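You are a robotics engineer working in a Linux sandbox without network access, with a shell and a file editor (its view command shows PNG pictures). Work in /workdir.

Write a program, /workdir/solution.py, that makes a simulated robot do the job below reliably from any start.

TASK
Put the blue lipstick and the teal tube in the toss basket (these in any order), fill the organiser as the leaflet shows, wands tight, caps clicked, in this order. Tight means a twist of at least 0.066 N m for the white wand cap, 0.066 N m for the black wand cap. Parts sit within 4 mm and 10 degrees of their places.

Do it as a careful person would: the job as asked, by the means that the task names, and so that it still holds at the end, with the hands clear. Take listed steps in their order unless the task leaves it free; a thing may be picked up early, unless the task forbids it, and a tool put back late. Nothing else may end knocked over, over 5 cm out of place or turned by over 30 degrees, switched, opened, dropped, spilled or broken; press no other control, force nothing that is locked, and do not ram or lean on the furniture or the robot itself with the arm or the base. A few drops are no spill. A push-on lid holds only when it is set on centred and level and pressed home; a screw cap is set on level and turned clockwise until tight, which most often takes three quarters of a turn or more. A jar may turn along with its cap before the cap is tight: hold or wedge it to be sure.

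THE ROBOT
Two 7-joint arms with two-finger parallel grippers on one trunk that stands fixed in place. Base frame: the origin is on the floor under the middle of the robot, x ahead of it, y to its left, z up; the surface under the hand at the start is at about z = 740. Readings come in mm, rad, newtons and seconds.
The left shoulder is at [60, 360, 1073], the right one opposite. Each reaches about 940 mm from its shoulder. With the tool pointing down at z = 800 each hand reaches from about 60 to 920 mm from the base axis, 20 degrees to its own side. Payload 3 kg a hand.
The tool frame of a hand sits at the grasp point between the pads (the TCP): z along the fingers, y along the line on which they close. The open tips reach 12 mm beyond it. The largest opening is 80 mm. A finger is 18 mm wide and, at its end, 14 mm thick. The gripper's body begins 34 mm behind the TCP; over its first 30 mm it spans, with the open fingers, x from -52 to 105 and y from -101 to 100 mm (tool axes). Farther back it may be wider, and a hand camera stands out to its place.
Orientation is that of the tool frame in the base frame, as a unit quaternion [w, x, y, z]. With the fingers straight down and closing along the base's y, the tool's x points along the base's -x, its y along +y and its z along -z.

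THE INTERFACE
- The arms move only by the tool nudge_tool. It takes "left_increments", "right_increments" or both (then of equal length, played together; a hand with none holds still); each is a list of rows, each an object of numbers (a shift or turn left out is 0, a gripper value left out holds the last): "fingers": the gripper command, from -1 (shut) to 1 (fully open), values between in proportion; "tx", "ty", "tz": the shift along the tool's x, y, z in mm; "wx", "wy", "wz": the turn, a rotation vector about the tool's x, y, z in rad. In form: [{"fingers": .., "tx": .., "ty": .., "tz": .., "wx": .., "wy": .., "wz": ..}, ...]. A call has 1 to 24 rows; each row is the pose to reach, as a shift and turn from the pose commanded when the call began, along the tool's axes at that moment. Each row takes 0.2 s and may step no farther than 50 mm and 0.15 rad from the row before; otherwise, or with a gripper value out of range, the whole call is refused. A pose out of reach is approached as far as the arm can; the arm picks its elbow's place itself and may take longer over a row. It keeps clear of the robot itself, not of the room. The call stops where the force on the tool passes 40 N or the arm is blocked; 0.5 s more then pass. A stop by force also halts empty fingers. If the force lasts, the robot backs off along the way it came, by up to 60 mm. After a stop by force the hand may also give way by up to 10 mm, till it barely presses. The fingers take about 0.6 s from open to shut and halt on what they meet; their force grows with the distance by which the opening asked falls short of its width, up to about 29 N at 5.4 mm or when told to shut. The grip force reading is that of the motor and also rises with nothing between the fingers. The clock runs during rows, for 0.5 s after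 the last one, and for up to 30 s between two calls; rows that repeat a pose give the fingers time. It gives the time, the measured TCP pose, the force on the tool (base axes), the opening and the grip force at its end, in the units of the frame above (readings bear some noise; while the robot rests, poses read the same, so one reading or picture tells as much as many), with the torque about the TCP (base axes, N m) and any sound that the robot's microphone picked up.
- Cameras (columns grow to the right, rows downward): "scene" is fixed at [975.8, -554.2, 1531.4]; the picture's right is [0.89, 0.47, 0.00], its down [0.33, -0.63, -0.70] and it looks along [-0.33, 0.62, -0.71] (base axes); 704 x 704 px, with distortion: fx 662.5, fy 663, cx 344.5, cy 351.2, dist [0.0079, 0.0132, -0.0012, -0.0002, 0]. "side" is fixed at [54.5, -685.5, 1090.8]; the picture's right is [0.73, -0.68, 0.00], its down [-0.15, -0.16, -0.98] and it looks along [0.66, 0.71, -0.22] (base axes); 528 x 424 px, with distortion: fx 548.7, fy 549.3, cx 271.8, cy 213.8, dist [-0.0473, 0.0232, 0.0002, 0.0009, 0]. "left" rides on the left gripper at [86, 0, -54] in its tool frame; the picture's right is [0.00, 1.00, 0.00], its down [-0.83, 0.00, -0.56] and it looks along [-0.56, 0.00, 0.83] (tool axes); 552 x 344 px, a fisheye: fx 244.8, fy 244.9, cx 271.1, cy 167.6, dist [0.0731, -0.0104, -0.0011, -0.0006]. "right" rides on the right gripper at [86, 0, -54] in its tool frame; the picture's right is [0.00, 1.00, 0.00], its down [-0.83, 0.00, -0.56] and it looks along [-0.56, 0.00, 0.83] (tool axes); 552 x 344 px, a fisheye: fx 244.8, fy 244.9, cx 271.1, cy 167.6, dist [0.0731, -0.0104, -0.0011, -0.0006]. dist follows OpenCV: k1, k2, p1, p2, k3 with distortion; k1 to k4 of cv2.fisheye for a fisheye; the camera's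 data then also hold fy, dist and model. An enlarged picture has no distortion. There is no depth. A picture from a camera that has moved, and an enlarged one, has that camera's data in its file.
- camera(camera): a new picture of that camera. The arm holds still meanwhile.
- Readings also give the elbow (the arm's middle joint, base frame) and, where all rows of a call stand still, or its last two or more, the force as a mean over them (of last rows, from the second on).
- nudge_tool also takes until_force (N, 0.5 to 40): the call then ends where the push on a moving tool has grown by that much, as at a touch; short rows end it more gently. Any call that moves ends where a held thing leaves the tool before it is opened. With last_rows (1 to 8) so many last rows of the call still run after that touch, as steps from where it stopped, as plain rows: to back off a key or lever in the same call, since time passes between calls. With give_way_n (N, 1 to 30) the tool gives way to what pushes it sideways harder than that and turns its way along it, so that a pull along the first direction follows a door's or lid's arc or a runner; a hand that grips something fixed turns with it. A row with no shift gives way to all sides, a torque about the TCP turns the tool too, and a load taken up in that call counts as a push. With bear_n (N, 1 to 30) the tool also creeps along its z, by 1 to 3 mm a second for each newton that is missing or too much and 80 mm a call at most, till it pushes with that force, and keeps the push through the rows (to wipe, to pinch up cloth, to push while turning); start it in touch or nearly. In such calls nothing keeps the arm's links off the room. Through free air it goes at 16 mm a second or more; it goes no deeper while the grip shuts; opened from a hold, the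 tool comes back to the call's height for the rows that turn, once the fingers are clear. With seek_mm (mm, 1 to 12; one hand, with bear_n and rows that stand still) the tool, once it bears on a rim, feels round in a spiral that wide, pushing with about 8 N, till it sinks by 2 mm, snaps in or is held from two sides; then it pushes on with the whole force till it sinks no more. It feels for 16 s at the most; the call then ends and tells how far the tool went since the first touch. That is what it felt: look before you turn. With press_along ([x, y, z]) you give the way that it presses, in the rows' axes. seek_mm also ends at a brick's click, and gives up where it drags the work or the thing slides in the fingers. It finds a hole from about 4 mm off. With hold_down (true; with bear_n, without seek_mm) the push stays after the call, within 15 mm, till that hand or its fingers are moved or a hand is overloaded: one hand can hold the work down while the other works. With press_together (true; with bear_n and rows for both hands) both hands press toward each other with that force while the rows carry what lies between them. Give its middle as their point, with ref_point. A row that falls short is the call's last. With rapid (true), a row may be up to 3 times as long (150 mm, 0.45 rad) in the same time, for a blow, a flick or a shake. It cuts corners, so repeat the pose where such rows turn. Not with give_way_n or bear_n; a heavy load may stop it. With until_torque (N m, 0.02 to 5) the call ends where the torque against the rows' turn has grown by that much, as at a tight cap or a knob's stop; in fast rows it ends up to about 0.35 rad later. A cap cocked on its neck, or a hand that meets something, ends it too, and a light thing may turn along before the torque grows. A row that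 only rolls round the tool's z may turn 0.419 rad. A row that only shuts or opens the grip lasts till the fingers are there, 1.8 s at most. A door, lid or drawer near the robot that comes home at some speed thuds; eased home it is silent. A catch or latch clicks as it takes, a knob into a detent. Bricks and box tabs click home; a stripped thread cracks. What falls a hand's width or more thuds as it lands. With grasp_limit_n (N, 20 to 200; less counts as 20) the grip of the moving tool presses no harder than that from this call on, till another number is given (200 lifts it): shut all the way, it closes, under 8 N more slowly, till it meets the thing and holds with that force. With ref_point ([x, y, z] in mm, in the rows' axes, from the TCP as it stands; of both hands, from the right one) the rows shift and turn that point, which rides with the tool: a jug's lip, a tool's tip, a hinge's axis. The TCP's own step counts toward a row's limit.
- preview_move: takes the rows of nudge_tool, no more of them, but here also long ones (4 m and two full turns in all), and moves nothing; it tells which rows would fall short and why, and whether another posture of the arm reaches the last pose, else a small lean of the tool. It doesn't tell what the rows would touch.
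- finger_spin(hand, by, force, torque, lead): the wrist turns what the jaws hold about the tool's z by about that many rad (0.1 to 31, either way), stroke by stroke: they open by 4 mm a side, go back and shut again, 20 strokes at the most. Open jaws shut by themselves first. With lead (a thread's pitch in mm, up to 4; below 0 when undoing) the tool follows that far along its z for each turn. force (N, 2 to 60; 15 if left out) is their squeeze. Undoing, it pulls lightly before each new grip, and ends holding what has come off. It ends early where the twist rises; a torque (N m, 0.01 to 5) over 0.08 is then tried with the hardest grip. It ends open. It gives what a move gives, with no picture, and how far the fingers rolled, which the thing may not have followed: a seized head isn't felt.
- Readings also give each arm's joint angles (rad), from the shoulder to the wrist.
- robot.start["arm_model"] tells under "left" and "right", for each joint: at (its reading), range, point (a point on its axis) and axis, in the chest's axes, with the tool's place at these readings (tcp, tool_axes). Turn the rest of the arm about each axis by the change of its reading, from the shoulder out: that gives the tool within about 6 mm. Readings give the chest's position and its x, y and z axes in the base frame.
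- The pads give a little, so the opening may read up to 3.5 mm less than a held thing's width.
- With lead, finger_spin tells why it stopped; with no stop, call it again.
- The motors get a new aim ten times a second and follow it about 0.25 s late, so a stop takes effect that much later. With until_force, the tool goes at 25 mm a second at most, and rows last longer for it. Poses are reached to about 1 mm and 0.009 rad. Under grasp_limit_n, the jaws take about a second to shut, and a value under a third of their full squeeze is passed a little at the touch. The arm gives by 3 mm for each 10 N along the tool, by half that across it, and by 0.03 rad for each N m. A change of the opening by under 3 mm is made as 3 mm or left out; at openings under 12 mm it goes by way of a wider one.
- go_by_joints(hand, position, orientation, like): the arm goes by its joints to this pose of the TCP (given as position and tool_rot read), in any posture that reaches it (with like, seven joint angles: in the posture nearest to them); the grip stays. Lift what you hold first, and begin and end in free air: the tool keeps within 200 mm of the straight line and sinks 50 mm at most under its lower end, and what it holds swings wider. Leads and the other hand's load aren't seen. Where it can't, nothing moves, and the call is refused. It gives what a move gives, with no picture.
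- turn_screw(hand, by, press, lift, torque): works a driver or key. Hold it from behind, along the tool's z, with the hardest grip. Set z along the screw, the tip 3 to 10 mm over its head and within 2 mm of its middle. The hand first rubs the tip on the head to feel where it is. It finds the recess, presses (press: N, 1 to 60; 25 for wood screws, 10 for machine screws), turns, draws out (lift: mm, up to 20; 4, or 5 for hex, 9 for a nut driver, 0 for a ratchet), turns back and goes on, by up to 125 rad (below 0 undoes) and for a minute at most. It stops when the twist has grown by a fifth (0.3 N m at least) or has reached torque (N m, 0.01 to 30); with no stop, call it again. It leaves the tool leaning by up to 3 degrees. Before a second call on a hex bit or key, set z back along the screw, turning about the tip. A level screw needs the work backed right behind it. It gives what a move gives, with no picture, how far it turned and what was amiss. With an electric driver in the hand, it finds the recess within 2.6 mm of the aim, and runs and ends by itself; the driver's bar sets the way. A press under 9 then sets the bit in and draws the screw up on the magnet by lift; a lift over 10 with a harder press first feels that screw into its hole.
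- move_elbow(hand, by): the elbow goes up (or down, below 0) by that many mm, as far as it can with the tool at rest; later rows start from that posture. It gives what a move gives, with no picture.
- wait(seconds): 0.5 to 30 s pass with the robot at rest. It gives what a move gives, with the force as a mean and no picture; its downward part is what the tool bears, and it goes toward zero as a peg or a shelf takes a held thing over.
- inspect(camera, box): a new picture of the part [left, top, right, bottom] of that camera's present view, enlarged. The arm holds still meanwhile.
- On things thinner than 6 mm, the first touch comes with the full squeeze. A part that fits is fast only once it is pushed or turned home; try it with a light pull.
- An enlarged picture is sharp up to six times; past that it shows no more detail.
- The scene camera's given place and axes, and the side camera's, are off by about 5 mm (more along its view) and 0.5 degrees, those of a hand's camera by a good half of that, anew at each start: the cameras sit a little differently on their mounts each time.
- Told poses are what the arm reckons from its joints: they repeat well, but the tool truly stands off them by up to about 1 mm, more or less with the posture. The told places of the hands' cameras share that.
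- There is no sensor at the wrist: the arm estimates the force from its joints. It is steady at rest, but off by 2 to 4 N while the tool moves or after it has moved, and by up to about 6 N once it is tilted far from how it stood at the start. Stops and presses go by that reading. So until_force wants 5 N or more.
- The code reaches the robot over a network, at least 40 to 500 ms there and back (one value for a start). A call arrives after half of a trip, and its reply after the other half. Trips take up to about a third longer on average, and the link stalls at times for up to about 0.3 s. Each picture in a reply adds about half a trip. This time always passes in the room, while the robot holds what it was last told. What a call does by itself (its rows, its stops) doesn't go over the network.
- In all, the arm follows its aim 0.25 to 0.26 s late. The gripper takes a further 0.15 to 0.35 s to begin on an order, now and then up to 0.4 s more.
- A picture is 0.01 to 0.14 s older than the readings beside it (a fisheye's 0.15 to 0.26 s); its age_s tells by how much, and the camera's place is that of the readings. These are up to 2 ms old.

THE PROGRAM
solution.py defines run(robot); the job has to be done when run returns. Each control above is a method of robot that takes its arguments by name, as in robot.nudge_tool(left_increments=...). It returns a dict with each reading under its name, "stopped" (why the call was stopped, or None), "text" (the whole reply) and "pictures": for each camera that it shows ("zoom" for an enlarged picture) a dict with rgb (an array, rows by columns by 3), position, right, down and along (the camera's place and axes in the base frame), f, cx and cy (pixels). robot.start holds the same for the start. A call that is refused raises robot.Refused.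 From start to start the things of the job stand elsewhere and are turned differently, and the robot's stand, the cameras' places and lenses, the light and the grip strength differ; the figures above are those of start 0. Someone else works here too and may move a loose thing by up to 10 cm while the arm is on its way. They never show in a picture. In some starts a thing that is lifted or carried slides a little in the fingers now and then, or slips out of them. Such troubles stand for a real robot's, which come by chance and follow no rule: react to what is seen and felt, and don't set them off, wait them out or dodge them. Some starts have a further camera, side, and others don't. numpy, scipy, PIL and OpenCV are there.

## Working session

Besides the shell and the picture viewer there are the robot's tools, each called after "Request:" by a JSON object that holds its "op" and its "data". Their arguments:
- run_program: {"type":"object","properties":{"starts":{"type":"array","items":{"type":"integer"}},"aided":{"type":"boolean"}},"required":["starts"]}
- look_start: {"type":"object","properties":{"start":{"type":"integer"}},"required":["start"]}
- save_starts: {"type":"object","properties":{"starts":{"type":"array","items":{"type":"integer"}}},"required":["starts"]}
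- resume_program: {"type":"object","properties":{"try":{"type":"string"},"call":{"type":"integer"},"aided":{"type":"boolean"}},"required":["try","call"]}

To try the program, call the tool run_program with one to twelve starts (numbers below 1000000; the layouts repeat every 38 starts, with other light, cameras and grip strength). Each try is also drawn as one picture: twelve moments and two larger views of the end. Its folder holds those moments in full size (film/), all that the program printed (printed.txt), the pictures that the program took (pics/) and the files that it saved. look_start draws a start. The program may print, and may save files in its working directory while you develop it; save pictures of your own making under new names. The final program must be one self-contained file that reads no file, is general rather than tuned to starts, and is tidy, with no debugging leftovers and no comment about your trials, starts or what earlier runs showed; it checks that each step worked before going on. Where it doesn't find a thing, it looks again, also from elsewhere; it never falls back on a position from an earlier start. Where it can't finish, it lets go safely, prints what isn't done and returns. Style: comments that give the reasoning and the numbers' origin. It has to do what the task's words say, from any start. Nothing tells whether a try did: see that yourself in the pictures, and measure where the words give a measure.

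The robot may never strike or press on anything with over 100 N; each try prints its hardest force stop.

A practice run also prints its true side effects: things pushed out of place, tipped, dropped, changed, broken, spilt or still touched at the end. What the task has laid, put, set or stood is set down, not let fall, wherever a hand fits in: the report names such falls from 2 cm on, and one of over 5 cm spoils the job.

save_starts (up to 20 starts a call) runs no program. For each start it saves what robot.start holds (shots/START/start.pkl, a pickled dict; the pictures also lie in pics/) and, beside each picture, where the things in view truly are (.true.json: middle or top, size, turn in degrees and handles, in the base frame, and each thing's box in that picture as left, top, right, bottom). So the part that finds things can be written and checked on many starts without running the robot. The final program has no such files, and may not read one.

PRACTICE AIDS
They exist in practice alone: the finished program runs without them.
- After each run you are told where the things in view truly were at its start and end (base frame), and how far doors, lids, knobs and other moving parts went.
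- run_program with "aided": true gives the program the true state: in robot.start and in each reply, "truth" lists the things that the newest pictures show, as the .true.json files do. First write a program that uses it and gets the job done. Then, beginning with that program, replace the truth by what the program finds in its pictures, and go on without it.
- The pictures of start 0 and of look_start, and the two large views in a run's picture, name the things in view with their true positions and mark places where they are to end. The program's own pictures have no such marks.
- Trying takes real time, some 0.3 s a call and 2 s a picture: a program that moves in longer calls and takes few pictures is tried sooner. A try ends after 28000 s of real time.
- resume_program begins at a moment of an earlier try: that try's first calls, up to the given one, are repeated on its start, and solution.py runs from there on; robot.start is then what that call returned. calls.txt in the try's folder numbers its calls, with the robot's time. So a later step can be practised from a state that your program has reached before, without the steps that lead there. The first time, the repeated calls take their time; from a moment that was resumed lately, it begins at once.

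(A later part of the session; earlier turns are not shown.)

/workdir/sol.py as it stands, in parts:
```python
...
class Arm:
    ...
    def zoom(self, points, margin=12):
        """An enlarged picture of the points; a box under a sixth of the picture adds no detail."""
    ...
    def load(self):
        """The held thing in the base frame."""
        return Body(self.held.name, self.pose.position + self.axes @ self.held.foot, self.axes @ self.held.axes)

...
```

View /workdir/runs/040_start217/film.png

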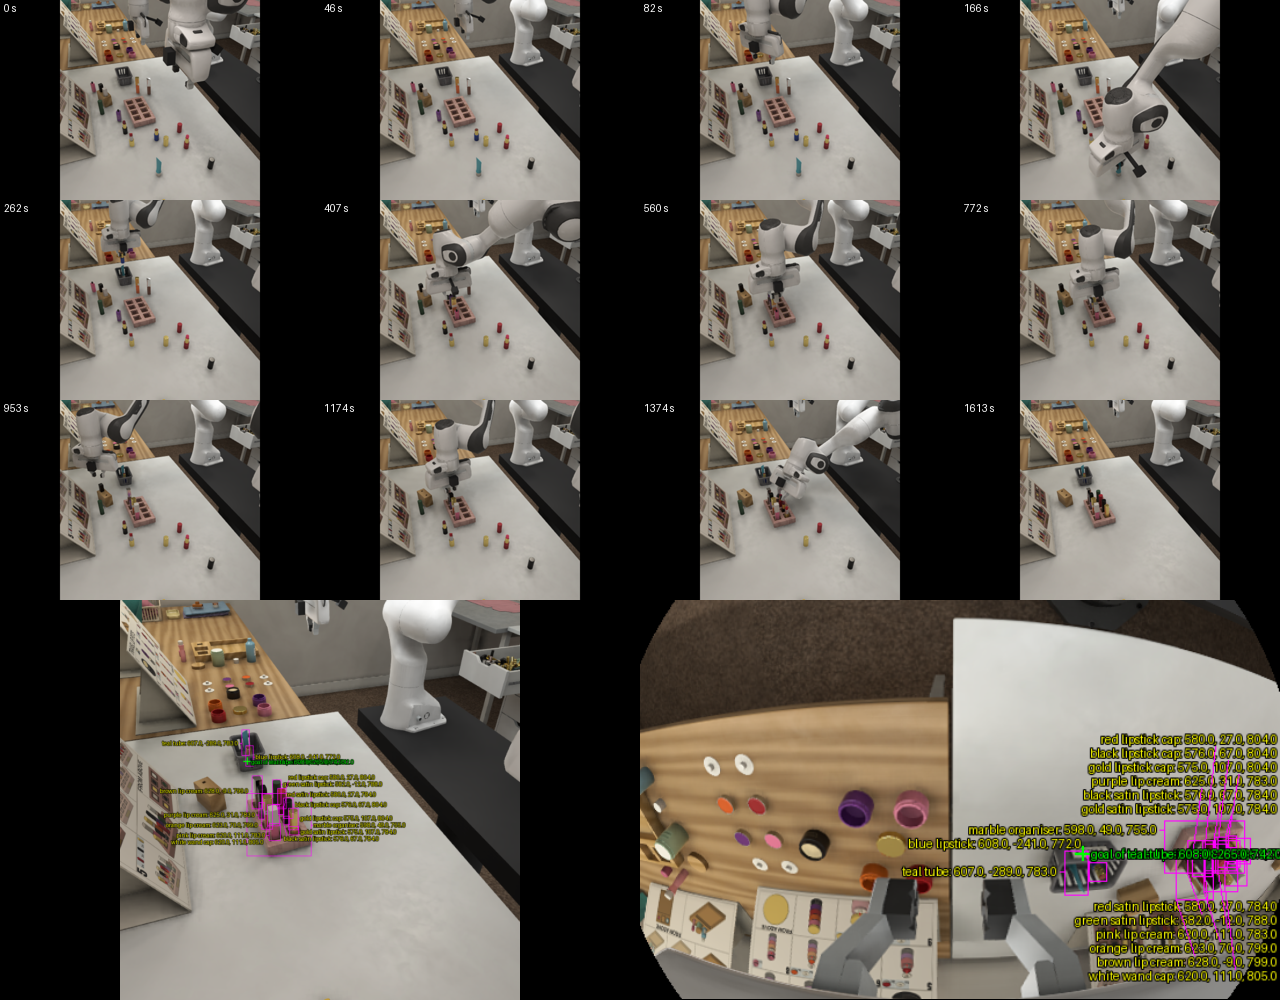

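```bash
cd /workdir && sed -n 1700,2045p solution.py
```

```text
        over = organiser.foot - unit(line) * max(10, np.linalg.norm(line) - 730)
        views, spread = [], (60, 70, 80)[self.surveys % 3]
        for yaw, aside, height in ((-spread, 0, 200), (0, -spread, 260), (0, spread, 260), (spread, 0, 200)):
            self.travel(arm, Pose(over + aside * np.cross(Z, unit(line)) + height * Z, bearing(line) + yaw, 0))
            views.append(arm.zoom(organiser.skin, 8))
        arm.mount, organiser = calibrate(views, organiser)
        return facing_front(views, organiser)

    def look_around(self, near):
        """Finds all things anew, the lost ones likeliest near that point. The first survey also
        calibrates the cameras."""
        surveys = self.survey()
        views, room = sum(surveys, []), self.room
        if 'organiser' not in self.things:
            _, organiser = find_big(views, 'organiser', 1)[0]
            for arm, taken in reversed(list(zip(self.arms, surveys))):
                organiser = self.calibrate(arm, organiser)
                for view in taken:
                    view.remount(arm.mount)
            room.update(organiser)
            room.leaflet = find_leaflet(views)
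            room.sheet = leaflet_points(*room.leaflet)
            room.bases.update(dict.fromkeys(WANDS, 'stand'))
        for name in ('organiser', 'basket'):
            contents = [self.things[part] for part in room.contents(name)]
            room.renew(fit_big(views, name, self.things.get(name), contents))
        if room.bases.get('black wand cap') == 'stand':  # the stand is told by this cap, which leaves it last
            room.renew(find_stand(views, self.things['organiser'].foot, self.things.get('stand')))
        doubtful = self.find_loose(views)
        for name, guesses in doubtful.items():
            room.clutter, room.clear = find_clutter(views, room.others(), room.leaflet)
            self.search(name, guesses, masked(views, room.others(), room.sheet), near)
        room.clutter, room.clear = find_clutter(views, room.others(), room.leaflet)
        if not self.earlier and all(name in self.things for name in ORDER):
            self.earlier = masked(views, room.others(), room.sheet)
        for view in self.earlier:
            view.images.clear()

    def find_loose(self, views):
        """Notes the loose things that clearly stand on the table. Returns the others, and any that
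        was lost or lay, each with the poses that are worth a close look."""
        room = self.room
        lost = [name for name in room.last if name not in self.things or self.things[name].lying]
        doubtful = {name: [] for name in ORDER if name not in room.bases}
        for name in doubtful:
            room.forget(name)
        places = open_places(views, room.others(), room.leaflet)
        for name, (score, body) in find_standing(views, [name for name in doubtful if name not in WANDS],
                                                 places).items():
            fit = fit_resting(nearest(views, body.foot), body, room.others(), 4, spin=180)
            if score > 0.15 and fit.quality > SURE and name not in lost:
                room.update(fit.body)
                del doubtful[name]
            elif score > 0.15:
                doubtful[name].append(fit.body)
        return doubtful

    def looks_at(self, name, point, points, count, margin=12):
        """Enlarged pictures of the points, from up to `count` sides."""
        for _, arm, pose in itertools.islice(self.room.lookouts(name, point), count):
            with contextlib.suppress(Short):  # for a look, a place near it does as well
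                self.travel(arm, pose)
            yield arm.zoom(points, margin)

    def in_basket(self, name, needed):
        """Whether that many of three looks show the thing's colour on the basket's floor, over a
        tenth of the area of the lipstick's end."""
        basket = self.things['basket']
        seen = (area_in_basket(view, name, basket) > 30
                for view in self.looks_at('basket', basket.middle, basket.skin, 3))
        return needed in itertools.accumulate(seen)

    def search(self, name, guesses, views, near):
        """Looks from close at the guesses, at the places where the thing would hardly show in a
        survey, and wherever its colour has newly appeared. The best fit wins."""
        room, part = self.room, telling_part(name)
        if name in TOSS and name in room.last and self.in_basket(name, 2):
            return room.admit(room.goal(name, 'basket').body(name))
        known = [goal.body(name) for goal in room.places(name)] + ([room.last[name]] if name in room.last else [])
        spots = itertools.islice(colour_spots(views, self.earlier, name, near), 4)
        leads = ([(body.point((part.z0 + part.z1) / 2 * Z), [body]) for body in guesses + known]
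                 + [(spot, []) for spot in spots])
        # It will hardly stand in a known place that is far from where it was lost, so those come last.
        leads.sort(key=lambda lead: any(body in known and not body.lying
                                        and np.linalg.norm((body.foot - near)[:2]) > 120 for body in lead[1]))
        box = (15 + 0.7 * KINDS[name].parts[-1].z1) * np.array([X, Y, -X, -Y, Z / 2, -Z / 4])
        best = Fit(None, FAINT, [])
        for spot, poses in leads:
            close = list(self.looks_at(name, spot, spot + box, 4))
            if len(close) > 1:
                best = max(best, fit_anyhow(close, name, spot, poses, room.others(), room.sheet),
                           key=lambda fit: fit.quality)
            if best.quality > SURE + 0.04:
                break
        if best.body:
            room.admit(best.body)

    def examine(self, view, name, reach, spin=4):
        """Fits a resting thing in a close picture, and notes its place. A thing in a cell keeps
        the yaw that the jaws gave it, which is truer than what shows of it there."""
        old, others = self.things[name], self.room.others(name) + [arm.load() for arm in self.arms if arm.held]
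        if len(visible_edges(view, old, others)[0]) < 0.4 * len(old.edges(view.eye)[0]):
            raise Hidden(f'the {name} is hidden')
        spin *= self.room.bases.get(name) != 'organiser'
        body, quality, _ = fit_resting([view], old, others, reach, spin, head_start=0.1 * (spin < 45))
        shift, needed = body.middle - old.middle, 0.35 if name in ORDER else 0.2  # thin lines and a rim show less
        if quality < needed or np.linalg.norm(shift) > 1.5 * reach + 1:
            raise Trouble(f'the {name} is not seen where it was')
        # Seen at a slope under 1, a mm of error in height makes more than a mm along the sight.
        sight = old.middle - view.eye
        along = unit(sight * (1, 1, 0))
        trust = min(1, (sight[2] / (sight @ along)) ** 2)
        self.room.update(body.moved((trust - 1) * (shift @ along) * along))
        return self.things[name]

    def locate(self, name, reach, spin=180):
        """Goes to look at the thing, from up to three sides. A loose one that isn't there is lost."""
        body = self.things[name]
        for view in self.looks_at(name, body.middle, body.skin, 3, 30):
            with contextlib.suppress(Trouble):
                return self.examine(view, name, reach, spin)
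        if name in self.room.loose():
            self.room.forget(name)
        raise Trouble(f'the {name} is not seen where it was')

    def examine_load(self, arm, view):
        load = arm.load()
        fit = fit_held(view, load, self.room.others(), arm.pose.position)
        if fit.quality < 0.2:
            raise Trouble(f'the {load.name} is not seen in the hand')
        arm.hold(fit.body)

    # ------------------------------------------------------------------------- taking
    def approach(self, name, plan, gap):
        """Hovers over a planned pose, and returns it as corrected by a last close look."""
        (_, arm, pose), body = plan, self.things[name]
        arm.set_gap(gap)
        self.travel(arm, pose.at_height(body.skin[:, 2].max() + 25))
        with contextlib.suppress(Hidden):
            self.examine(arm.zoom(body.skin, 15), name, 4)
        seen = self.things[name]
        spin = wrap(seen.yaw - body.yaw)
        return Pose(seen.foot + turn(Z, spin) @ (pose.position - body.foot), pose.yaw + spin, pose.tilt)

    def grip(self, name, plan, gap=None, force=200):
        """Comes straight down on the thing by touch, shuts the jaws on it with at most that force,
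        and tells whether they are on its flats."""
        arm = plan.arm
        if not arm:
            raise Trouble(f'no hand can get at the {name}')
        gap = gap or opening(self.things[name], plan.pose)
        pose = self.approach(name, plan, gap)
        arm.go(pose.at_height(arm.pose.position[2] - 2))
        arm.go(pose, step=5, until_force=TOUCH + 2)
        arm.set_gap(0, grasp_limit_n=force)
        arm.settle()
        if not 3 < arm.gap < gap - 4:
            raise Trouble(f'the jaws shut to {arm.gap:.0f} mm on the {name}')
        square = arm.grasp(self.things[name])
        self.seat = self.room.goal(name, BASES[name]) if self.room.bases.get(name) == BASES[name] else None
        self.room.forget(name)
        return square

    def move(self, name, leg):
        """Carries the thing over the leg that the function `leg` plans for it."""
        before = self.things[name]
        self.locate(name, 8)
        goal, plan = leg(name)
        if not plan.arm:  # a grip at the very limit can be lost to a fraction of a mm; the approach looks again
            self.things[name] = before
            goal, plan = leg(name)
        square = self.grip(name, plan, force=20 if name == 'teal tube' else 200)  # the tube is soft
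        arm = plan.arm
        arm.rise_to(arm.pose.position[2] + (55 if name in WANDS else 20))  # gently off the table, or out of the stand
        self.put(arm, goal if square or goal.base in (None, 'basket') else self.room.resting_place(name))

    def clear_way(self, name, cost_of):
        for blocker in self.room.blockers(name, cost_of):
            self.move(blocker, self.room.aside)

    def drag_organiser(self):
        plan, gap, shift = self.room.best_hook()
        arm, pose = plan.arm, self.approach('organiser', plan, gap)
        for offset in PROBES:
            arm.go(pose.shifted(turn(Z, pose.yaw) @ (*offset, 14)))
            arm.slide((pose.position[2] - arm.pose.position[2]) * Z, 1.5, until_force=TOUCH)
            if arm.pose.position[2] < pose.position[2] + 3:
                break
        else:
            raise Trouble('the fingers do not go into the cells')
        self.dragged, start = True, arm.pose.position
        arm.slide(shift, 3)
        self.room.update(self.things['organiser'].moved((arm.pose.position - start) * (1, 1, 0)))
        arm.slide(-1.5 * unit(shift), 1)  # off the cells' walls
        arm.rise_to(pose.position[2] + 40)
        self.locate('organiser', 8, spin=12)

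    def push(self, name):
        plan, shift = self.room.best_push(name)
        if not plan.arm:
            raise Trouble(f'no hand can get at the {name}')
        arm, pose = plan.arm, self.approach(name, plan, 0)
        arm.go(pose, step=5, until_force=TOUCH + 2)
        arm.slide(shift, 4, until_force=TOUCH + 2)
        self.room.update(self.things[name].moved((arm.pose.position - pose.position) * (1, 1, 0) - 8 * unit(shift)))
        arm.slide(-4 * unit(shift), 2)
        arm.rise_to(TABLE + 130)

    # ------------------------------------------------------------------------- putting
    def over(self, arm, goal, yaw, height):
        """Brings the held thing over the goal as it is to rest, with its foot at that height. It may
        slide in the fingers at any time, so the way down from high up ends at a touch."""
        pose = holding(arm.held, goal.foot, yaw if goal.yaw is None else yaw + wrap(goal.yaw - yaw, 90), goal.lean)
        rise = height - goal.foot[2]
        above = pose.shifted(rise * Z)
        if height < TABLE + HIGH:
            return self.travel(arm, above, until_force=2 * TOUCH)
        if pose.tilt > 0:  # back along the fingers, the camera sees the goal better
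            back, points = rise * (pose.axes[:, 2] / pose.axes[2, 2] - Z), self.room.obstacles()
            poses = [above.shifted(share * back) for share in (1, 0.5)]
            above = next((p for p in poses if self.room.cost(arm, p, arm.gap, points, goal.foot) < math.inf), above)
        self.travel(arm, above)

    def aim(self, arm, base, reach):
        """Looks at the held thing and at what takes it in one picture, and tells whether that was
        seen. A bottle or a lipstick that doesn't show is taken to be in the middle of its cell."""
        view = arm.zoom(np.vstack([arm.load().skin, self.things[base].skin]), 10 + 2 * reach)
        if base != 'basket':  # there a few mm don't matter
            self.examine_load(arm, view)
        with contextlib.suppress(Trouble):
            self.examine(view, base, reach)
            return True
        if base in CELLS:
            with contextlib.suppress(Trouble):
                self.examine(view, 'organiser', reach, spin=0)
                self.room.update(resting(base, self.room.goal(base, 'organiser').foot, self.things[base].yaw))
                return True
        return False

    def lower(self, arm, goal, offset):
        """Steers the held thing's foot down the goal's line, in short steps while it enters, and
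        stops at a touch. Returns how far above the goal that was. Each step takes out half of
        the sideways error, as the arm's own scatter makes up the other half."""
        target, free = goal.foot + turn(Z, arm.pose.yaw) @ (*offset, 0), arm.force
        for step in range(20):
            left = target - arm.load().foot
            above = arm.load().foot[2] - goal.entry
            if goal.base in (None, 'basket') or above < -5:
                # It goes on past the goal to meet the floor, even if the thing has not slid as it
                # seemed to. A slanting thing, though, would give way unfelt.
                arm.slide((left[2] - (8 + arm.slid) * (goal.lean <= 90)) * Z, 3, until_force=TOUCH)
                if (left := arm.load().foot[2] - goal.foot[2]) > 2.5:  # a tilted hand's force can feign a touch
                    reply = arm.slide(-(left + 2) * Z, 1.5, until_force=TOUCH)
                    if not reply['stopped'] and arm.load().foot[2] > goal.foot[2] + 5 and arm.force - free < TOUCH:
                        raise Short(f'the {arm.hand} arm does not get down to the place')
                break
            reply = arm.slide(np.r_[left[:2] * (0.5 if step else 1), -max(2.5, above / 3)], 1.5, until_force=TOUCH)
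            if reply['stopped'] or arm.force - free > TOUCH:  # a short call can end before its stop acts
                break
        return arm.load().foot[2] - goal.foot[2]

    def put(self, arm, goal):
        name, base = arm.held.name, self.things.get(goal.base)
        pose = self.room.best_place(arm, arm.held, goal, slack=1.5).pose
        if not pose:
            raise Trouble(f'the hand has no room to put the {name}')
        hover = 9 + (base.foot[2] + base.height if base else goal.foot[2] + 20)
        self.over(arm, goal, pose.yaw, TABLE + HIGH)
        if goal.base not in (None, 'stand'):
            # If a new survey has vouched for the place since it was missed, touch will have to do.
            if not self.aim(arm, goal.base, 8) and name not in self.doubted:
                self.doubted.add(name)
                raise Trouble(f'the {goal.base} is not seen where it was')
            if goal.base != 'basket':
                self.over(arm, self.room.goal(name, goal.base), pose.yaw, hover)
                self.aim(arm, goal.base, 3)
            goal = self.room.goal(name, goal.base, goal.lean)
        self.over(arm, goal, pose.yaw, hover)
        if goal.base == 'stand':  # its holes are known from the wands that stood in them
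            self.examine_load(arm, arm.zoom(arm.load().skin))
        arm.clicked = False
        for offset in PROBES:
            above = self.lower(arm, goal, offset)
            if goal.base in (None, 'basket') and above < 28:  # it may have slid, or stand on the other
                break
            if above < -6 - arm.slid:
                raise Trouble(f'the {name} meets nothing at its place')
            if above < 0.4 * (goal.entry - goal.foot[2]):  # well past the rim
                break
            arm.rise_to(arm.pose.position[2] + max(3, goal.entry + 6 - arm.load().foot[2]))
        else:
            raise Trouble(f'the {name} stays {above:.0f} mm above its place')
        self.seat = goal
        if name in CAPS and base:
            self.click(arm)
        self.release(arm, goal)

    def release(self, arm, goal):
        """Lets go, draws the fingers straight up, and checks in a picture that the thing stays."""
        gap = arm.gap
        arm.set_gap(gap + 1 + RELEASE)
        if arm.gap < gap + 2:  # wedged between walls, the fingers would lift those along
            arm.set_gap(0)
            arm.rise_to(arm.pose.position[2] + 8)
            arm.set_gap(gap + 1 + RELEASE)
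        load, arm.held = arm.load(), None
        body = self.things[load.name] = goal._replace(foot=(*load.foot[:2], goal.foot[2]), yaw=load.yaw).body(load.name)
        if goal.base:
            self.room.bases[load.name] = goal.base
        arm.rise_to(max(body.skin[:, 2].max(), goal.entry) + 28)
        if goal.base != 'basket':
            with contextlib.suppress(Trouble):
                return self.examine(arm.zoom(body.skin, 15), load.name, 3)
        self.check(load.name)

    def check(self, name):
        """Makes sure that the thing is where it is believed to be, and forgets it if not."""
        try:
            if self.room.bases.get(name) != 'basket':
                return self.locate(name, 16 if self.things[name].lying else 3)  # it may have rolled
            if not self.in_basket(name, 1):
                raise Trouble(f'the {name} is not seen in the basket')
        except Trouble:
            self.room.forget(name)
            raise

    # ------------------------------------------------------------------------- fastening
    def click(self, arm):
        """Presses a cap home. Its catch takes under 24 N; 40 N would stop the arm."""
        for force in (20, 28):
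            if not arm.clicked:
                arm.slide(-14 * Z, 1.5, until_force=force)
        if not arm.clicked:
            raise Trouble(f'the {arm.held.name} did not click')
        self.fastened.add(arm.held.name)

    def press(self, name):
        """For a cap that came to sit on its lipstick without a click."""
        plan = self.room.best_grip(self.things[name], self.room.goal(name, CAPS[name]))
        self.grip(name, plan)
        plan.arm.clicked = False
        self.click(plan.arm)
        self.release(plan.arm, self.seat)

    def stroke(self, arm, sweep):
        """Turns the held cap clockwise by up to `sweep`, and tells whether it came tight. The bottle
```

```bash
cd /workdir && sed -n 2092,2188p solution.py; ls -t *.py *.txt | head -20; ls runs | tail -20
```

```text
    # ------------------------------------------------------------------------- the whole
    def prepare(self):
        """Drags the organiser nearer, once, if the hands could hardly work where it stands, and
        sets aside what they could hardly get at later."""
        if not self.dragged and self.room.organiser_is_awkward():
            self.clear_way('organiser', lambda room: room.best_hook()[0].cost)
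            if self.room.best_hook()[0].arm:
                self.drag_organiser()
        for name in self.room.hemmed_in():
            self.clear_way(name, lambda room: room.aside(name)[1].cost)
            self.move(name, self.room.aside)

    def bring(self, name):
        for _ in range(5):
            if name not in self.things:
                raise Trouble(f'the {name} is not found')
            if self.room.bases.get(name) == BASES[name]:
                break
            self.clear_way(name, lambda room: room.route(name)[1].cost)
            if self.things[name].lying and self.room.route(name)[1].cost == math.inf:
                self.clear_way(name, lambda room: room.best_push(name)[0].cost)
                self.push(name)
            self.move(name, self.room.route)
        else:
            raise Trouble(f'the {name} does not get to its place')
        if name in WANDS and name not in self.fastened:
            self.tighten(name)
        if name in CAPS and name not in self.fastened:
            self.press(name)

    def clear_hand(self):
        """Leaves the hand empty and above everything. A thing that has reached its place stays
        there, since it may be fast already; any other is set down."""
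        arm = self.active
        with contextlib.suppress(Trouble):  # it may turn out here that the hand is empty
            arm.settle()
        if not arm.held:
            arm.set_gap(max(arm.gap + RELEASE, 24))
            return arm.rise_to(TABLE + 200)
        if self.seat:
            return self.release(arm, self.seat)
        arm.rise_to(TABLE + 200)
        name = arm.held.name
        goals = [self.room.resting_place(name)] + [self.room.free_spot(name, yaw) for yaw in range(180, -180, -30)]
        self.put(arm, min(goals, key=lambda goal: self.room.best_place(arm, arm.held, goal).cost + goal.lean / 10))

    def persist(self, step, *name):
        """Tries a step until the same has gone wrong four times, and tells whether it worked."""
        troubles = []
        while len(troubles) < 12 and all(troubles.count(text) < 4 for text in troubles):
            try:
                if self.unsure:
                    near = self.active.pose.position
                    self.clear_hand()
                    self.look_around(near)
                self.unsure = False
                step(*name)
                return True
            except self.failures as trouble:
                print(f'Looking again: {trouble}.')
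                troubles.append(str(trouble))
                if isinstance(trouble, Blocked):
                    self.active.snags.append(self.active.pose)
                self.unsure = True
        return False

    def work(self):
        """The steps have an order, so the first that can't be done ends the work."""
        self.persist(self.prepare)
        for name in ORDER:
            if not self.persist(self.bring, name):
                break
            self.done.append(name)

    def withdraw(self):
        """Leaves both hands empty and at home. What can't be put anywhere else is set down
        straight below the hand, by touch."""
        arm = self.active
        with contextlib.suppress(*self.failures):
            self.clear_hand()
        with contextlib.suppress(*self.failures):
            if arm.held:
                arm.slide((TABLE - 10 - arm.load().foot[2]) * Z, 10, until_force=TOUCH)
                arm.held = None
                self.clear_hand()
            for arm in self.arms:
                self.park(arm)


def run(robot):
    job = Job(robot)
    try:
        job.work()
    finally:
        job.withdraw()
        missing = [name for name in ORDER if name not in job.done]
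        print(f"Not done: {', '.join(missing)}." if missing else 'All is in its place.')
mon.txt
solution.py
sol.py
p18.py
t57.py
p17.py
p16.py
t58.py
p15.py
m2.txt
m1.txt
p14.py
t56.py
t55.py
p13.py
p12.py
t54.py
t53.py
t52.py
p11.py
035_start206
035_start207
036_start207
036_start208
036_start209
036_start210
037_start211
037_start212
037_start213
037_start214
037_start215
037_start216
038_start212
039_start212
040_start217
040_start218
040_start219
040_start220
040_start221
040_start222
```

```bash
cd /workdir && diff <(cat runs/037_start212/solution.py) runs/039_start212/solution.py | head -150; cat runs/039_start212/printed.txt | head -80; wc -l runs/039_start212/calls.txt
```

```text
1,20c1
< """Sort the lip cosmetics: toss two, and fill the organiser as its leaflet shows.
< 
< The hand cameras do all the seeing. A survey finds the things by their colours, and the gold
< frames of the organiser calibrate the cameras' mounts. Before every grip and every insertion
< the edges of a solid model are fitted to a close picture. A planner picks the hand, its yaw and
< its tilt by reach and clearance. Things are lowered by touch, and each step is checked.
< 
< Lengths are mm and angles degrees unless said otherwise; positions are in the base frame.
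< """
< import contextlib
< import copy
< import functools
< import itertools
< import math
< from collections import namedtuple
< 
< import cv2
< import numpy as np
< from scipy.optimize import least_squares
< from scipy.spatial import cKDTree
---
> import math, numpy as np
22,2182d2
< 
< TABLE = 740.0
< X, Y, Z = np.eye(3)
< HANDS = ('left', 'right')
< 
< 
< class Trouble(Exception):
<     """A step did not work; the text says what was seen or felt."""
< 
< 
< class Blocked(Trouble):
<     """An arm did not get to a pose."""
< 
< 
< class Short(Blocked):
<     """It was the arm's own joints that kept it from the pose."""
< 
< 
< class Hidden(Trouble):
<     """A picture shows too little of a thing to tell whether it is there."""
< 
< 
< def turn(axis, degrees):
<     return Rotation.from_rotvec(np.asarray(axis) * math.radians(degrees)).as_matrix()
< 
< 
< def unit(v):
<     return v / (np.linalg.norm(v, axis=-1, keepdims=True) + 1e-9)
< 
< 
< def wrap(angle, period=360):
<     return (angle + period / 2) % period - period / 2
< 
< 
< def bearing(v):
<     return math.degrees(math.atan2(v[1], v[0]))
< 
< 
< def table_grid(xs, ys, height=0.0):
<     x, y = np.meshgrid(xs, ys, indexing='ij')
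<     return np.stack([x, y, np.full(x.shape, TABLE + height)], -1)
< 
< 
< # ----------------------------------------------------------------------------- the things
< # A thing is a stack of parts along its own z. A part runs from height z0 to z1; its section
< # is a rounded rectangle with the half sizes `foot` at z0 and `head` at z1. `rims` names the
< # rims that make a sharp edge in a picture: 'f' the foot, 'b' and 'n' the back and the near half
< # of the head. All sizes were measured in close pictures.
< class Part(namedtuple('Part', 'z0 z1 foot head corner rims colour')):
<     def half(self, height):
<         share = np.clip((height - self.z0) / (self.z1 - self.z0), 0, 1)
<         return np.array(self.foot) * (1 - share) + np.array(self.head) * share
< 
< 
< # `marks` are the heights at which its colours tell it from afar, `grips` those at which the TCP
< # may take it, `width` what the pads meet there, `period` the turn after which it looks the same.
< class Kind(namedtuple('Kind', 'parts marks grips width period')):
<     def part_at(self, height):
<         return min(self.parts, key=lambda part: max(part.z0 - height, height - part.z1))
< 
<     def bands(self, heights):
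<         """(height, half sizes, colour) at each of the heights."""
<         return [(h, self.part_at(h).half(h), self.part_at(h).colour) for h in heights]
< 
< 
< BEVEL = 0.3  # upper rims are rounded, which draws their outline in by this much
< 
< 
< def rod(z0, z1, radius, rims, colour):
<     return Part(z0, z1, (radius, radius), (radius, radius), radius, rims, colour)
< 
< 
< def bar(z0, z1, half, corner, rims, colour):
<     return Part(z0, z1, (half, half), (half, half), corner, rims, colour)
< 
< 
< def open_lipstick(case, sleeve, top=68):
<     """Taken by its sleeve, so that the pads never touch the soft bullet."""
<     parts = [rod(0.6, 32, 9.9, 'fb', case), rod(32, 54, 7.6, 'b', sleeve), rod(54, top, 6.1, 'f', 'bullet')]
<     return Kind(parts, (8, 24, 44, 57), (53, 58), 15.2, 0)
< 
< 
< def lipstick_cap(colour):
<     return Kind([rod(0, 44, 9.9, 'fb', colour)], (7, 22, 38), (39, 43, 48), 20, 0)
< 
< 
< def open_bottle(colour):
<     """The glass is hard to see, so the model is the cream, the shoulder, the neck and its mouth."""
<     parts = [bar(6, 58, 8.3, 2.7, 'fb', colour), bar(57.2, 58, 9.7, 2.5, 'bn', colour),
<              rod(57, 66, 3.8, 'fbn', 'black'), rod(65.9, 66, 2.8, 'bn', 'black')]
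<     return Kind(parts, (12, 25, 38, 52), (53, 57, 62), 19, 90)
< 
< 
< def sealed_bottle(colour, cap):
<     parts = [bar(6, 56.5, 8.2, 2.5, 'f', colour), bar(56.5, 98, 9.5, 3, 'fbn', cap)]
<     return Kind(parts, (12, 26, 42, 72, 90), (90, 94), 19, 90)
< 
< 
< def wand(colour, tip):
<     parts = [rod(0, 12, 1.8, 'f', tip), rod(12, 46, 1.25, '', 'white'),
<              bar(46, 50, 9.5, 3, 'f', colour), bar(50, 86, 9.5, 3, 'fbn', colour)]
<     return Kind(parts, (62, 72, 82), (80, 83), 19, 90)
< 
< 
< KINDS = {
<     'blue lipstick': open_lipstick('blue', 'gold', top=60),
<     'teal tube': Kind([rod(0, 18, 9.5, 'f', 'white'), Part(18, 82, (9, 9), (0.7, 13.3), 9, 'fb', 'teal')],
<                       (24, 45, 68), (58,), 19, 180),
<     'pink lip cream': open_bottle('pink'),
<     'purple lip cream': open_bottle('purple'),
<     'orange lip cream': sealed_bottle('orange', 'gold'),
<     'brown lip cream': sealed_bottle('brown', 'silver'),
<     'white wand cap': wand('white', 'pink'),
<     'black wand cap': wand('black', 'purple'),
<     'gold lipstick': open_lipstick('gold', 'silver'),
<     'black lipstick': open_lipstick('black', 'gold'),
<     'red lipstick': open_lipstick('red', 'gold'),
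<     'green lipstick': Kind([rod(0, 76, 9.9, 'fb', 'green')], (8, 20, 52, 68), (70, 74), 20, 0),
<     'gold cap': lipstick_cap('gold'),
<     'black cap': lipstick_cap('black'),
<     'red cap': lipstick_cap('red'),
<     'organiser': Kind([Part(0, 30, (90, 50), (90, 50), 2, '', 'marble')], (), (), 0, 360),
<     'basket': Kind([Part(0, 54, (56, 33), (66, 42.5), 13, 'fbn', 'grey')], (), (), 0, 180),
<     'stand': Kind([Part(0, 58, (39, 18), (39, 18), 1, 'fbn', 'wood')], (), (), 0, 360),
< }
< 
start yaw 24.8 [654.7, 11.5, 846.5] F [2.5, 1.6, 2.4] M [-0.23, 0.31, 0.04] gap 18.6 [0.737, 0.754, -0.215, 1.562, 0.194, 0.85, 0.017] stopped in row 7 (right hand): the torque grew by the amount asked; the commanded pose is now the measured one [('purple', 130.0, 783.0), ('brown ', -40.0, 799.0), ('orange', 49.0, 799.0)]
   wait yaw 24.8 [654.7, 11.5, 846.5] F [2.5, 1.5, 1.3] M [-0.22, 0.32, 0.05] gap 18.6 [0.737, 0.754, -0.215, 1.562, 0.194, 0.85, 0.017] None [('purple', 130.0, 783.0), ('brown ', -40.0, 799.0), ('orange', 49.0, 799.0)]
back yaw 32.6 [655.3, 11.4, 846.5] F [0.0, 1.1, 1.7] M [-0.03, 0.11, -0.13] gap 18.6 [0.716, 0.752, -0.188, 1.56, 0.166, 0.848, -0.105] None [('purple', 138.0, 783.0), ('brown ', -40.0, 799.0), ('orange', 49.0, 799.0)]
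fwd yaw 13.0 [654.0, 11.9, 846.6] F [1.3, 2.1, 0.7] M [-0.05, 0.59, 0.1] gap 18.6 [0.763, 0.759, -0.246, 1.56, 0.218, 0.857, 0.211] None [('purple', 123.0, 783.0), ('brown ', -40.0, 799.0), ('orange', 49.0, 799.0)]
   wait yaw 13.0 [654.1, 11.9, 846.6] F [1.1, 2.1, 0.6] M [-0.06, 0.6, 0.1] gap 18.6 [0.763, 0.759, -0.246, 1.56, 0.218, 0.857, 0.209] None [('purple', 123.0, 783.0), ('brown ', -40.0, 799.0), ('orange', 49.0, 799.0)]
fwd yaw -7.1 [654.3, 11.6, 846.6] F [-0.5, 1.8, 0.8] M [-0.01, 0.48, 0.15] gap 18.6 [0.805, 0.77, -0.3, 1.555, 0.278, 0.869, 0.525] None [('purple', 123.0, 783.0), ('brown ', -40.0, 799.0), ('orange', 49.0, 799.0)]
   wait yaw -7.0 [654.3, 11.6, 846.6] F [-0.6, 1.9, 0.8] M [-0.02, 0.48, 0.14] gap 18.6 [0.805, 0.77, -0.3, 1.555, 0.276, 0.867, 0.525] None [('purple', 123.0, 783.0), ('brown ', -40.0, 799.0), ('orange', 49.0, 799.0)]
fwd yaw -27.2 [654.4, 11.6, 846.5] F [-0.3, 2.4, 1.0] M [-0.06, 0.42, -0.06] gap 18.6 [0.852, 0.782, -0.358, 1.553, 0.33, 0.876, 0.85] None [('purple', 123.0, 783.0), ('brown ', -40.0, 799.0), ('orange', 49.0, 799.0)]
   wait yaw -27.2 [654.4, 11.5, 846.5] F [-0.5, 2.7, 0.9] M [-0.05, 0.43, -0.05] gap 18.6 [0.85, 0.78, -0.356, 1.553, 0.33, 0.876, 0.848] None [('purple', 123.0, 783.0), ('brown ', -40.0, 799.0), ('orange', 49.0, 799.0)]
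fwd yaw -47.0 [654.2, 12.0, 846.4] F [-0.3, 0.6, 0.5] M [-0.04, 0.58, -0.04] gap 18.6 [0.895, 0.796, -0.414, 1.548, 0.38, 0.888, 1.169] None [('purple', 122.0, 783.0), ('brown ', -40.0, 799.0), ('orange', 49.0, 799.0)]
   wait yaw -47.0 [654.4, 11.9, 846.4] F [0.7, 0.2, 0.5] M [-0.02, 0.59, -0.05] gap 18.6 [0.895, 0.796, -0.414, 1.546, 0.38, 0.89, 1.169] None [('purple', 122.0, 783.0), ('brown ', -40.0, 799.0), ('orange', 49.0, 799.0)]
fwd yaw -59.7 [654.4, 11.9, 846.4] F [1.3, 1.1, 0.2] M [-0.04, 0.31, 0.05] gap 18.6 [0.941, 0.81, -0.471, 1.546, 0.435, 0.897, 1.363] stopped in row 7 (right hand): the torque grew by the amount asked; the commanded pose is now the measured one [('purple', 121.0, 783.0), ('brown ', -40.0, 799.0), ('orange', 49.0, 799.0)]
   wait yaw -59.7 [654.4, 12.1, 846.4] F [1.9, 0.6, 0.1] M [-0.08, 0.29, 0.07] gap 18.6 [0.942, 0.812, -0.471, 1.546, 0.433, 0.897, 1.363] None [('purple', 121.0, 783.0), ('brown ', -40.0, 799.0), ('orange', 49.0, 799.0)]
fwd yaw -60.7 [654.1, 12.3, 846.4] F [2.1, 0.8, 0.4] M [-0.21, 0.44, 0.07] gap 18.6 [0.944, 0.81, -0.473, 1.548, 0.433, 0.894, 1.382] stopped in row 3 (right hand): the torque grew by the amount asked; the commanded pose is now the measured one [('purple', 121.0, 783.0), ('brown ', -40.0, 799.0), ('orange', 49.0, 799.0)]
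   wait yaw -60.7 [654.1, 12.4, 846.4] F [2.0, 0.5, 0.3] M [-0.21, 0.44, 0.11] gap 18.6 [0.944, 0.81, -0.473, 1.548, 0.431, 0.894, 1.379] None [('purple', 121.0, 783.0), ('brown ', -40.0, 799.0), ('orange', 49.0, 799.0)]
fwd yaw -62.9 [654.0, 12.4, 846.3] F [2.0, -0.2, 1.0] M [0.0, 0.33, 0.07] gap 18.9 [0.949, 0.812, -0.478, 1.55, 0.436, 0.894, 1.419] stopped in row 3 (right hand): the torque grew by the amount asked; the commanded pose is now the measured one [('purple', 121.0, 783.0), ('brown ', -40.0, 799.0), ('orange', 49.0, 799.0)]
   wait yaw -62.8 [654.0, 12.4, 846.3] F [2.0, -0.4, 0.8] M [-0.02, 0.34, 0.11] gap 18.9 [0.949, 0.812, -0.478, 1.55, 0.436, 0.894, 1.415] None [('purple', 121.0, 783.0), ('brown ', -40.0, 799.0), ('orange', 49.0, 799.0)]
fwd yaw -69.8 [654.0, 11.9, 846.4] F [2.8, 1.4, 0.1] M [-0.11, 0.43, 0.26] gap 20.1 [0.963, 0.815, -0.496, 1.553, 0.454, 0.892, 1.527] stopped in row 4 (right hand): the torque grew by the amount asked; the commanded pose is now the measured one [('purple', 121.0, 783.0), ('brown ', -40.0, 799.0), ('orange', 49.0, 799.0)]
   wait yaw -69.6 [654.0, 11.9, 846.4] F [2.6, 1.1, -0.1] M [-0.1, 0.44, 0.36] gap 20.1 [0.962, 0.815, -0.494, 1.553, 0.454, 0.892, 1.524] None [('purple', 121.0, 783.0), ('brown ', -40.0, 799.0), ('orange', 49.0, 799.0)]
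602 runs/039_start212/calls.txt
```

```bash
cd /workdir && cat > t59.py <<'EOF'
import sys, json, glob, re, numpy as np
for d in sys.argv[1:]:
    calls=[l.split() for l in open(d+'/calls.txt')]
    insp=[int(c[0]) for c in calls if c[3]=='inspect']
    zs=sorted(glob.glob(d+'/pics/*zoom.json'), key=lambda p:int(re.findall(r'(\d+)_zoom',p)[0]))
    print(d,len(insp),len(zs))
    prev=0
    for k,(c,z) in enumerate(zip(insp,zs)):
        j=json.load(open(z))
        r=j['right'];p=j['position']
        n=sum(1 for x in calls[prev:c] if x[3]=='nudge_tool')
        print(c,calls[c-1][1],z.split('/')[-1],'nudges before',n,'yaw %.0f'%np.degrees(np.arctan2(r[1],r[0])),np.round(p))
        prev=c
EOF
python t59.py runs/040_start217 | sed -n 40,125p
```

```text
266 472.2 306_zoom.json nudges before 10 yaw 4 [622.  77. 930.]
270 482.5 311_zoom.json nudges before 2 yaw 150 [ 687. -139.  945.]
274 488.8 315_zoom.json nudges before 2 yaw -161 [ 758. -145.  917.]
282 500.2 323_zoom.json nudges before 5 yaw -176 [ 626.   26. 1001.]
285 505.1 327_zoom.json nudges before 1 yaw -176 [623.  24. 958.]
353 577.7 397_zoom.json nudges before 65 yaw -161 [ 755. -146.  941.]
364 592.6 409_zoom.json nudges before 9 yaw -161 [ 756. -146.  919.]
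409 681.3 456_zoom.json nudges before 19 yaw 150 [ 683. -139.  944.]
413 687.8 460_zoom.json nudges before 2 yaw -161 [ 756. -146.  918.]
421 699.0 469_zoom.json nudges before 5 yaw -176 [ 624.   24. 1000.]
425 704.8 473_zoom.json nudges before 1 yaw -176 [623.  25. 959.]
452 735.6 501_zoom.json nudges before 25 yaw -176 [625.  26. 933.]
457 740.5 506_zoom.json nudges before 2 yaw -176 [623.  24. 931.]
472 763.8 521_zoom.json nudges before 12 yaw 94 [532. 103. 934.]
476 770.9 525_zoom.json nudges before 2 yaw -175 [626.  26. 931.]
490 792.5 540_zoom.json nudges before 11 yaw 95 [532. 103. 933.]
495 800.7 545_zoom.json nudges before 2 yaw -174 [628.  26. 930.]
509 821.8 560_zoom.json nudges before 11 yaw 95 [532. 102. 932.]
513 828.9 564_zoom.json nudges before 2 yaw -174 [628.  26. 931.]
528 852.0 579_zoom.json nudges before 11 yaw 99 [533.  98. 931.]
532 859.2 584_zoom.json nudges before 2 yaw -171 [634.  26. 929.]
546 881.8 598_zoom.json nudges before 11 yaw 102 [534.  92. 931.]
550 888.9 602_zoom.json nudges before 2 yaw -168 [638.  26. 929.]
566 912.6 619_zoom.json nudges before 12 yaw 106 [535.  87. 930.]
571 922.7 624_zoom.json nudges before 3 yaw -74 [702. 135. 928.]
586 944.4 639_zoom.json nudges before 11 yaw -88 [704. 113. 930.]
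589 951.3 642_zoom.json nudges before 1 yaw 150 [ 704. -181.  947.]
593 957.2 647_zoom.json nudges before 2 yaw 112 [ 662. -138.  918.]
601 969.5 655_zoom.json nudges before 5 yaw -176 [632. -56. 999.]
604 975.0 658_zoom.json nudges before 1 yaw -176 [631. -55. 960.]
616 992.5 670_zoom.json nudges before 10 yaw -176 [630. -54. 936.]
620 996.6 674_zoom.json nudges before 2 yaw -176 [630. -56. 931.]
634 1018.7 689_zoom.json nudges before 11 yaw 93 [537.  24. 934.]
638 1026.0 693_zoom.json nudges before 2 yaw -176 [630. -55. 932.]
652 1046.9 707_zoom.json nudges before 11 yaw 93 [537.  24. 933.]
657 1055.2 712_zoom.json nudges before 2 yaw -175 [630. -56. 930.]
672 1077.5 728_zoom.json nudges before 11 yaw 94 [537.  24. 933.]
676 1084.7 732_zoom.json nudges before 2 yaw -174 [633. -55. 930.]
691 1106.7 747_zoom.json nudges before 12 yaw 96 [539.  22. 932.]
695 1114.0 752_zoom.json nudges before 2 yaw -171 [637. -54. 929.]
710 1137.2 767_zoom.json nudges before 11 yaw 99 [538.  17. 931.]
714 1144.3 771_zoom.json nudges before 2 yaw -170 [640. -54. 929.]
729 1168.2 786_zoom.json nudges before 11 yaw 100 [539.  16. 931.]
733 1175.3 791_zoom.json nudges before 2 yaw -166 [644. -53. 927.]
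747 1195.9 805_zoom.json nudges before 11 yaw -178 [626. -54. 930.]
751 1208.1 809_zoom.json nudges before 2 yaw 30 [628. 303. 944.]
755 1216.3 813_zoom.json nudges before 2 yaw -9 [688. 330. 845.]
763 1229.7 821_zoom.json nudges before 5 yaw 104 [425.  70. 932.]
766 1239.8 825_zoom.json nudges before 1 yaw 104 [476.  83. 844.]
786 1262.2 845_zoom.json nudges before 18 yaw 104 [475.  84. 857.]
789 1269.7 848_zoom.json nudges before 1 yaw 30 [640. 230. 944.]
793 1277.4 852_zoom.json nudges before 2 yaw -9 [701. 255. 846.]
801 1290.5 860_zoom.json nudges before 5 yaw 104 [426.  32. 935.]
804 1300.8 863_zoom.json nudges before 1 yaw 104 [478.  43. 848.]
817 1316.5 877_zoom.json nudges before 10 yaw 103 [477.  45. 856.]
820 1323.5 880_zoom.json nudges before 1 yaw 30 [429. 382. 944.]
824 1331.1 884_zoom.json nudges before 2 yaw -18 [504. 405. 827.]
833 1347.8 893_zoom.json nudges before 6 yaw 114 [414. -44. 913.]
836 1359.5 896_zoom.json nudges before 1 yaw 114 [487. -13. 826.]
856 1382.1 917_zoom.json nudges before 18 yaw 114 [487. -13. 838.]
862 1400.2 923_zoom.json nudges before 3 yaw 150 [ 691. -124.  912.]
866 1407.2 927_zoom.json nudges before 2 yaw 126 [683. -59. 872.]
874 1417.7 935_zoom.json nudges before 5 yaw 94 [454. -20. 966.]
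877 1426.5 938_zoom.json nudges before 1 yaw 94 [484. -18. 879.]
889 1440.9 950_zoom.json nudges before 10 yaw 94 [485. -17. 884.]
893 1451.2 955_zoom.json nudges before 2 yaw 30 [500. 344. 944.]
897 1458.4 959_zoom.json nudges before 2 yaw -18 [572. 358. 855.]
905 1470.6 967_zoom.json nudges before 5 yaw 84 [476. 120. 950.]
908 1475.1 970_zoom.json nudges before 1 yaw 84 [485. 117. 911.]
931 1502.8 993_zoom.json nudges before 21 yaw 84 [485. 117. 900.]
934 1510.0 996_zoom.json nudges before 1 yaw 60 [353. 460. 944.]
939 1517.6 1001_zoom.json nudges before 2 yaw 54 [359. 469. 863.]
947 1528.7 1010_zoom.json nudges before 5 yaw 94 [491.  62. 963.]
950 1533.2 1013_zoom.json nudges before 1 yaw 94 [492.  60. 923.]
965 1553.1 1028_zoom.json nudges before 13 yaw 94 [492.  63. 909.]
968 1560.3 1031_zoom.json nudges before 1 yaw 30 [421. 294. 944.]
973 1567.6 1036_zoom.json nudges before 2 yaw 27 [425. 296. 863.]
981 1578.6 1044_zoom.json nudges before 5 yaw -36 [629.  98. 964.]
984 1582.8 1047_zoom.json nudges before 1 yaw -36 [632.  96. 923.]
999 1602.5 1062_zoom.json nudges before 13 yaw -36 [630.  96. 908.]
```

```bash
cd /workdir && python -c "
from PIL import Image
import glob
fs=['323','327','397','469','473','501']
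ims=[Image.open(f'runs/040_start217/pics/{f}_zoom.png').convert('RGB') for f in fs]
print([i.size for i in ims])
H=520
ims=[i.resize((int(i.width*H/i.height),H)) for i in ims]
W=max(sum(i.width for i in ims[:3]),sum(i.width for i in ims[3:]))
o=Image.new('RGB',(W,2*H))
for r in range(2):
    x=0
    for i in ims[3*r:3*r+3]:
        o.paste(i,(x,r*H)); x+=i.width
o.save('v_217.png')
"; grep -n "PROBES" -B3 -A3 solution.py | head -40; sed -n 283,356p runs/040_start217/calls.txt | awk '{printf "%s:%s:%s ", $1,$2,substr($4,1,1)}'
```

```text
[(552, 552), (552, 552), (552, 552), (552, 552), (552, 552), (552, 552)]
1626-FAINT = 0.41  # from close, chance gives up to this share
1627-# Where a thing catches on a rim it is tried beside that place, in steps about as wide as its
1628-# play: farther along the camera's sight, since a picture tells that direction least well.
1629:PROBES = ((0, 0), (0.9, 0), (-0.9, 0), (0.45, 0.8), (-0.45, -0.8), (0.45, -0.8), (-0.45, 0.8),
1630-          (1.8, 0), (-1.8, 0), (0, 1.6), (0, -1.6), (2.7, 0), (-2.7, 0))
1631-
1632-
--
1880-    def drag_organiser(self):
1881-        plan, gap, shift = self.room.best_hook()
1882-        arm, pose = plan.arm, self.approach('organiser', plan, gap)
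1883:        for offset in PROBES:
1884-            arm.go(pose.shifted(turn(Z, pose.yaw) @ (*offset, 14)))
1885-            arm.slide((pose.position[2] - arm.pose.position[2]) * Z, 1.5, until_force=TOUCH)
1886-            if arm.pose.position[2] < pose.position[2] + 3:
--
1978-        if goal.base == 'stand':  # its holes are known from the wands that stood in them
1979-            self.examine_load(arm, arm.zoom(arm.load().skin))
1980-        arm.clicked = False
1981:        for offset in PROBES:
1982-            above = self.lower(arm, goal, offset)
1983-            if goal.base in (None, 'basket') and above < 28:  # it may have slid, or stand on the other
1984-                break
283:503.9:n 284:505.0:w 285:505.1:i 286:507.1:n 287:508.3:n 288:509.3:n 289:510.3:n 290:511.2:n 291:512.2:n 292:513.2:n 293:514.0:n 294:514.9:n 295:515.9:n 296:516.9:n 297:517.6:n 298:518.6:n 299:519.6:n 300:520.6:n 301:521.4:n 302:522.3:n 303:523.3:n 304:524.3:n 305:525.1:n 306:526.2:n 307:527.2:n 308:528.2:n 309:529.0:n 310:530.0:n 311:530.9:n 312:531.9:n 313:532.7:n 314:533.9:n 315:534.9:n 316:535.9:n 317:536.7:n 318:537.8:n 319:538.8:n 320:539.6:n 321:541.0:n 322:542.0:n 323:542.9:n 324:543.9:n 325:544.7:n 326:545.9:n 327:546.8:n 328:547.8:n 329:549.0:n 330:550.3:n 331:551.3:n 332:552.5:n 333:553.4:n 334:554.6:n 335:555.6:n 336:556.4:n 337:557.6:n 338:558.6:n 339:559.5:n 340:560.3:n 341:561.7:n 342:562.7:n 343:563.6:n 344:564.6:n 345:566.0:n 346:567.3:n 347:568.3:n 348:569.4:w 349:570.8:n 350:573.4:n 351:576.5:n 352:577.6:w 353:577.7:i 354:579.7:n 355:580.7:n 356:581.7:n 
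```

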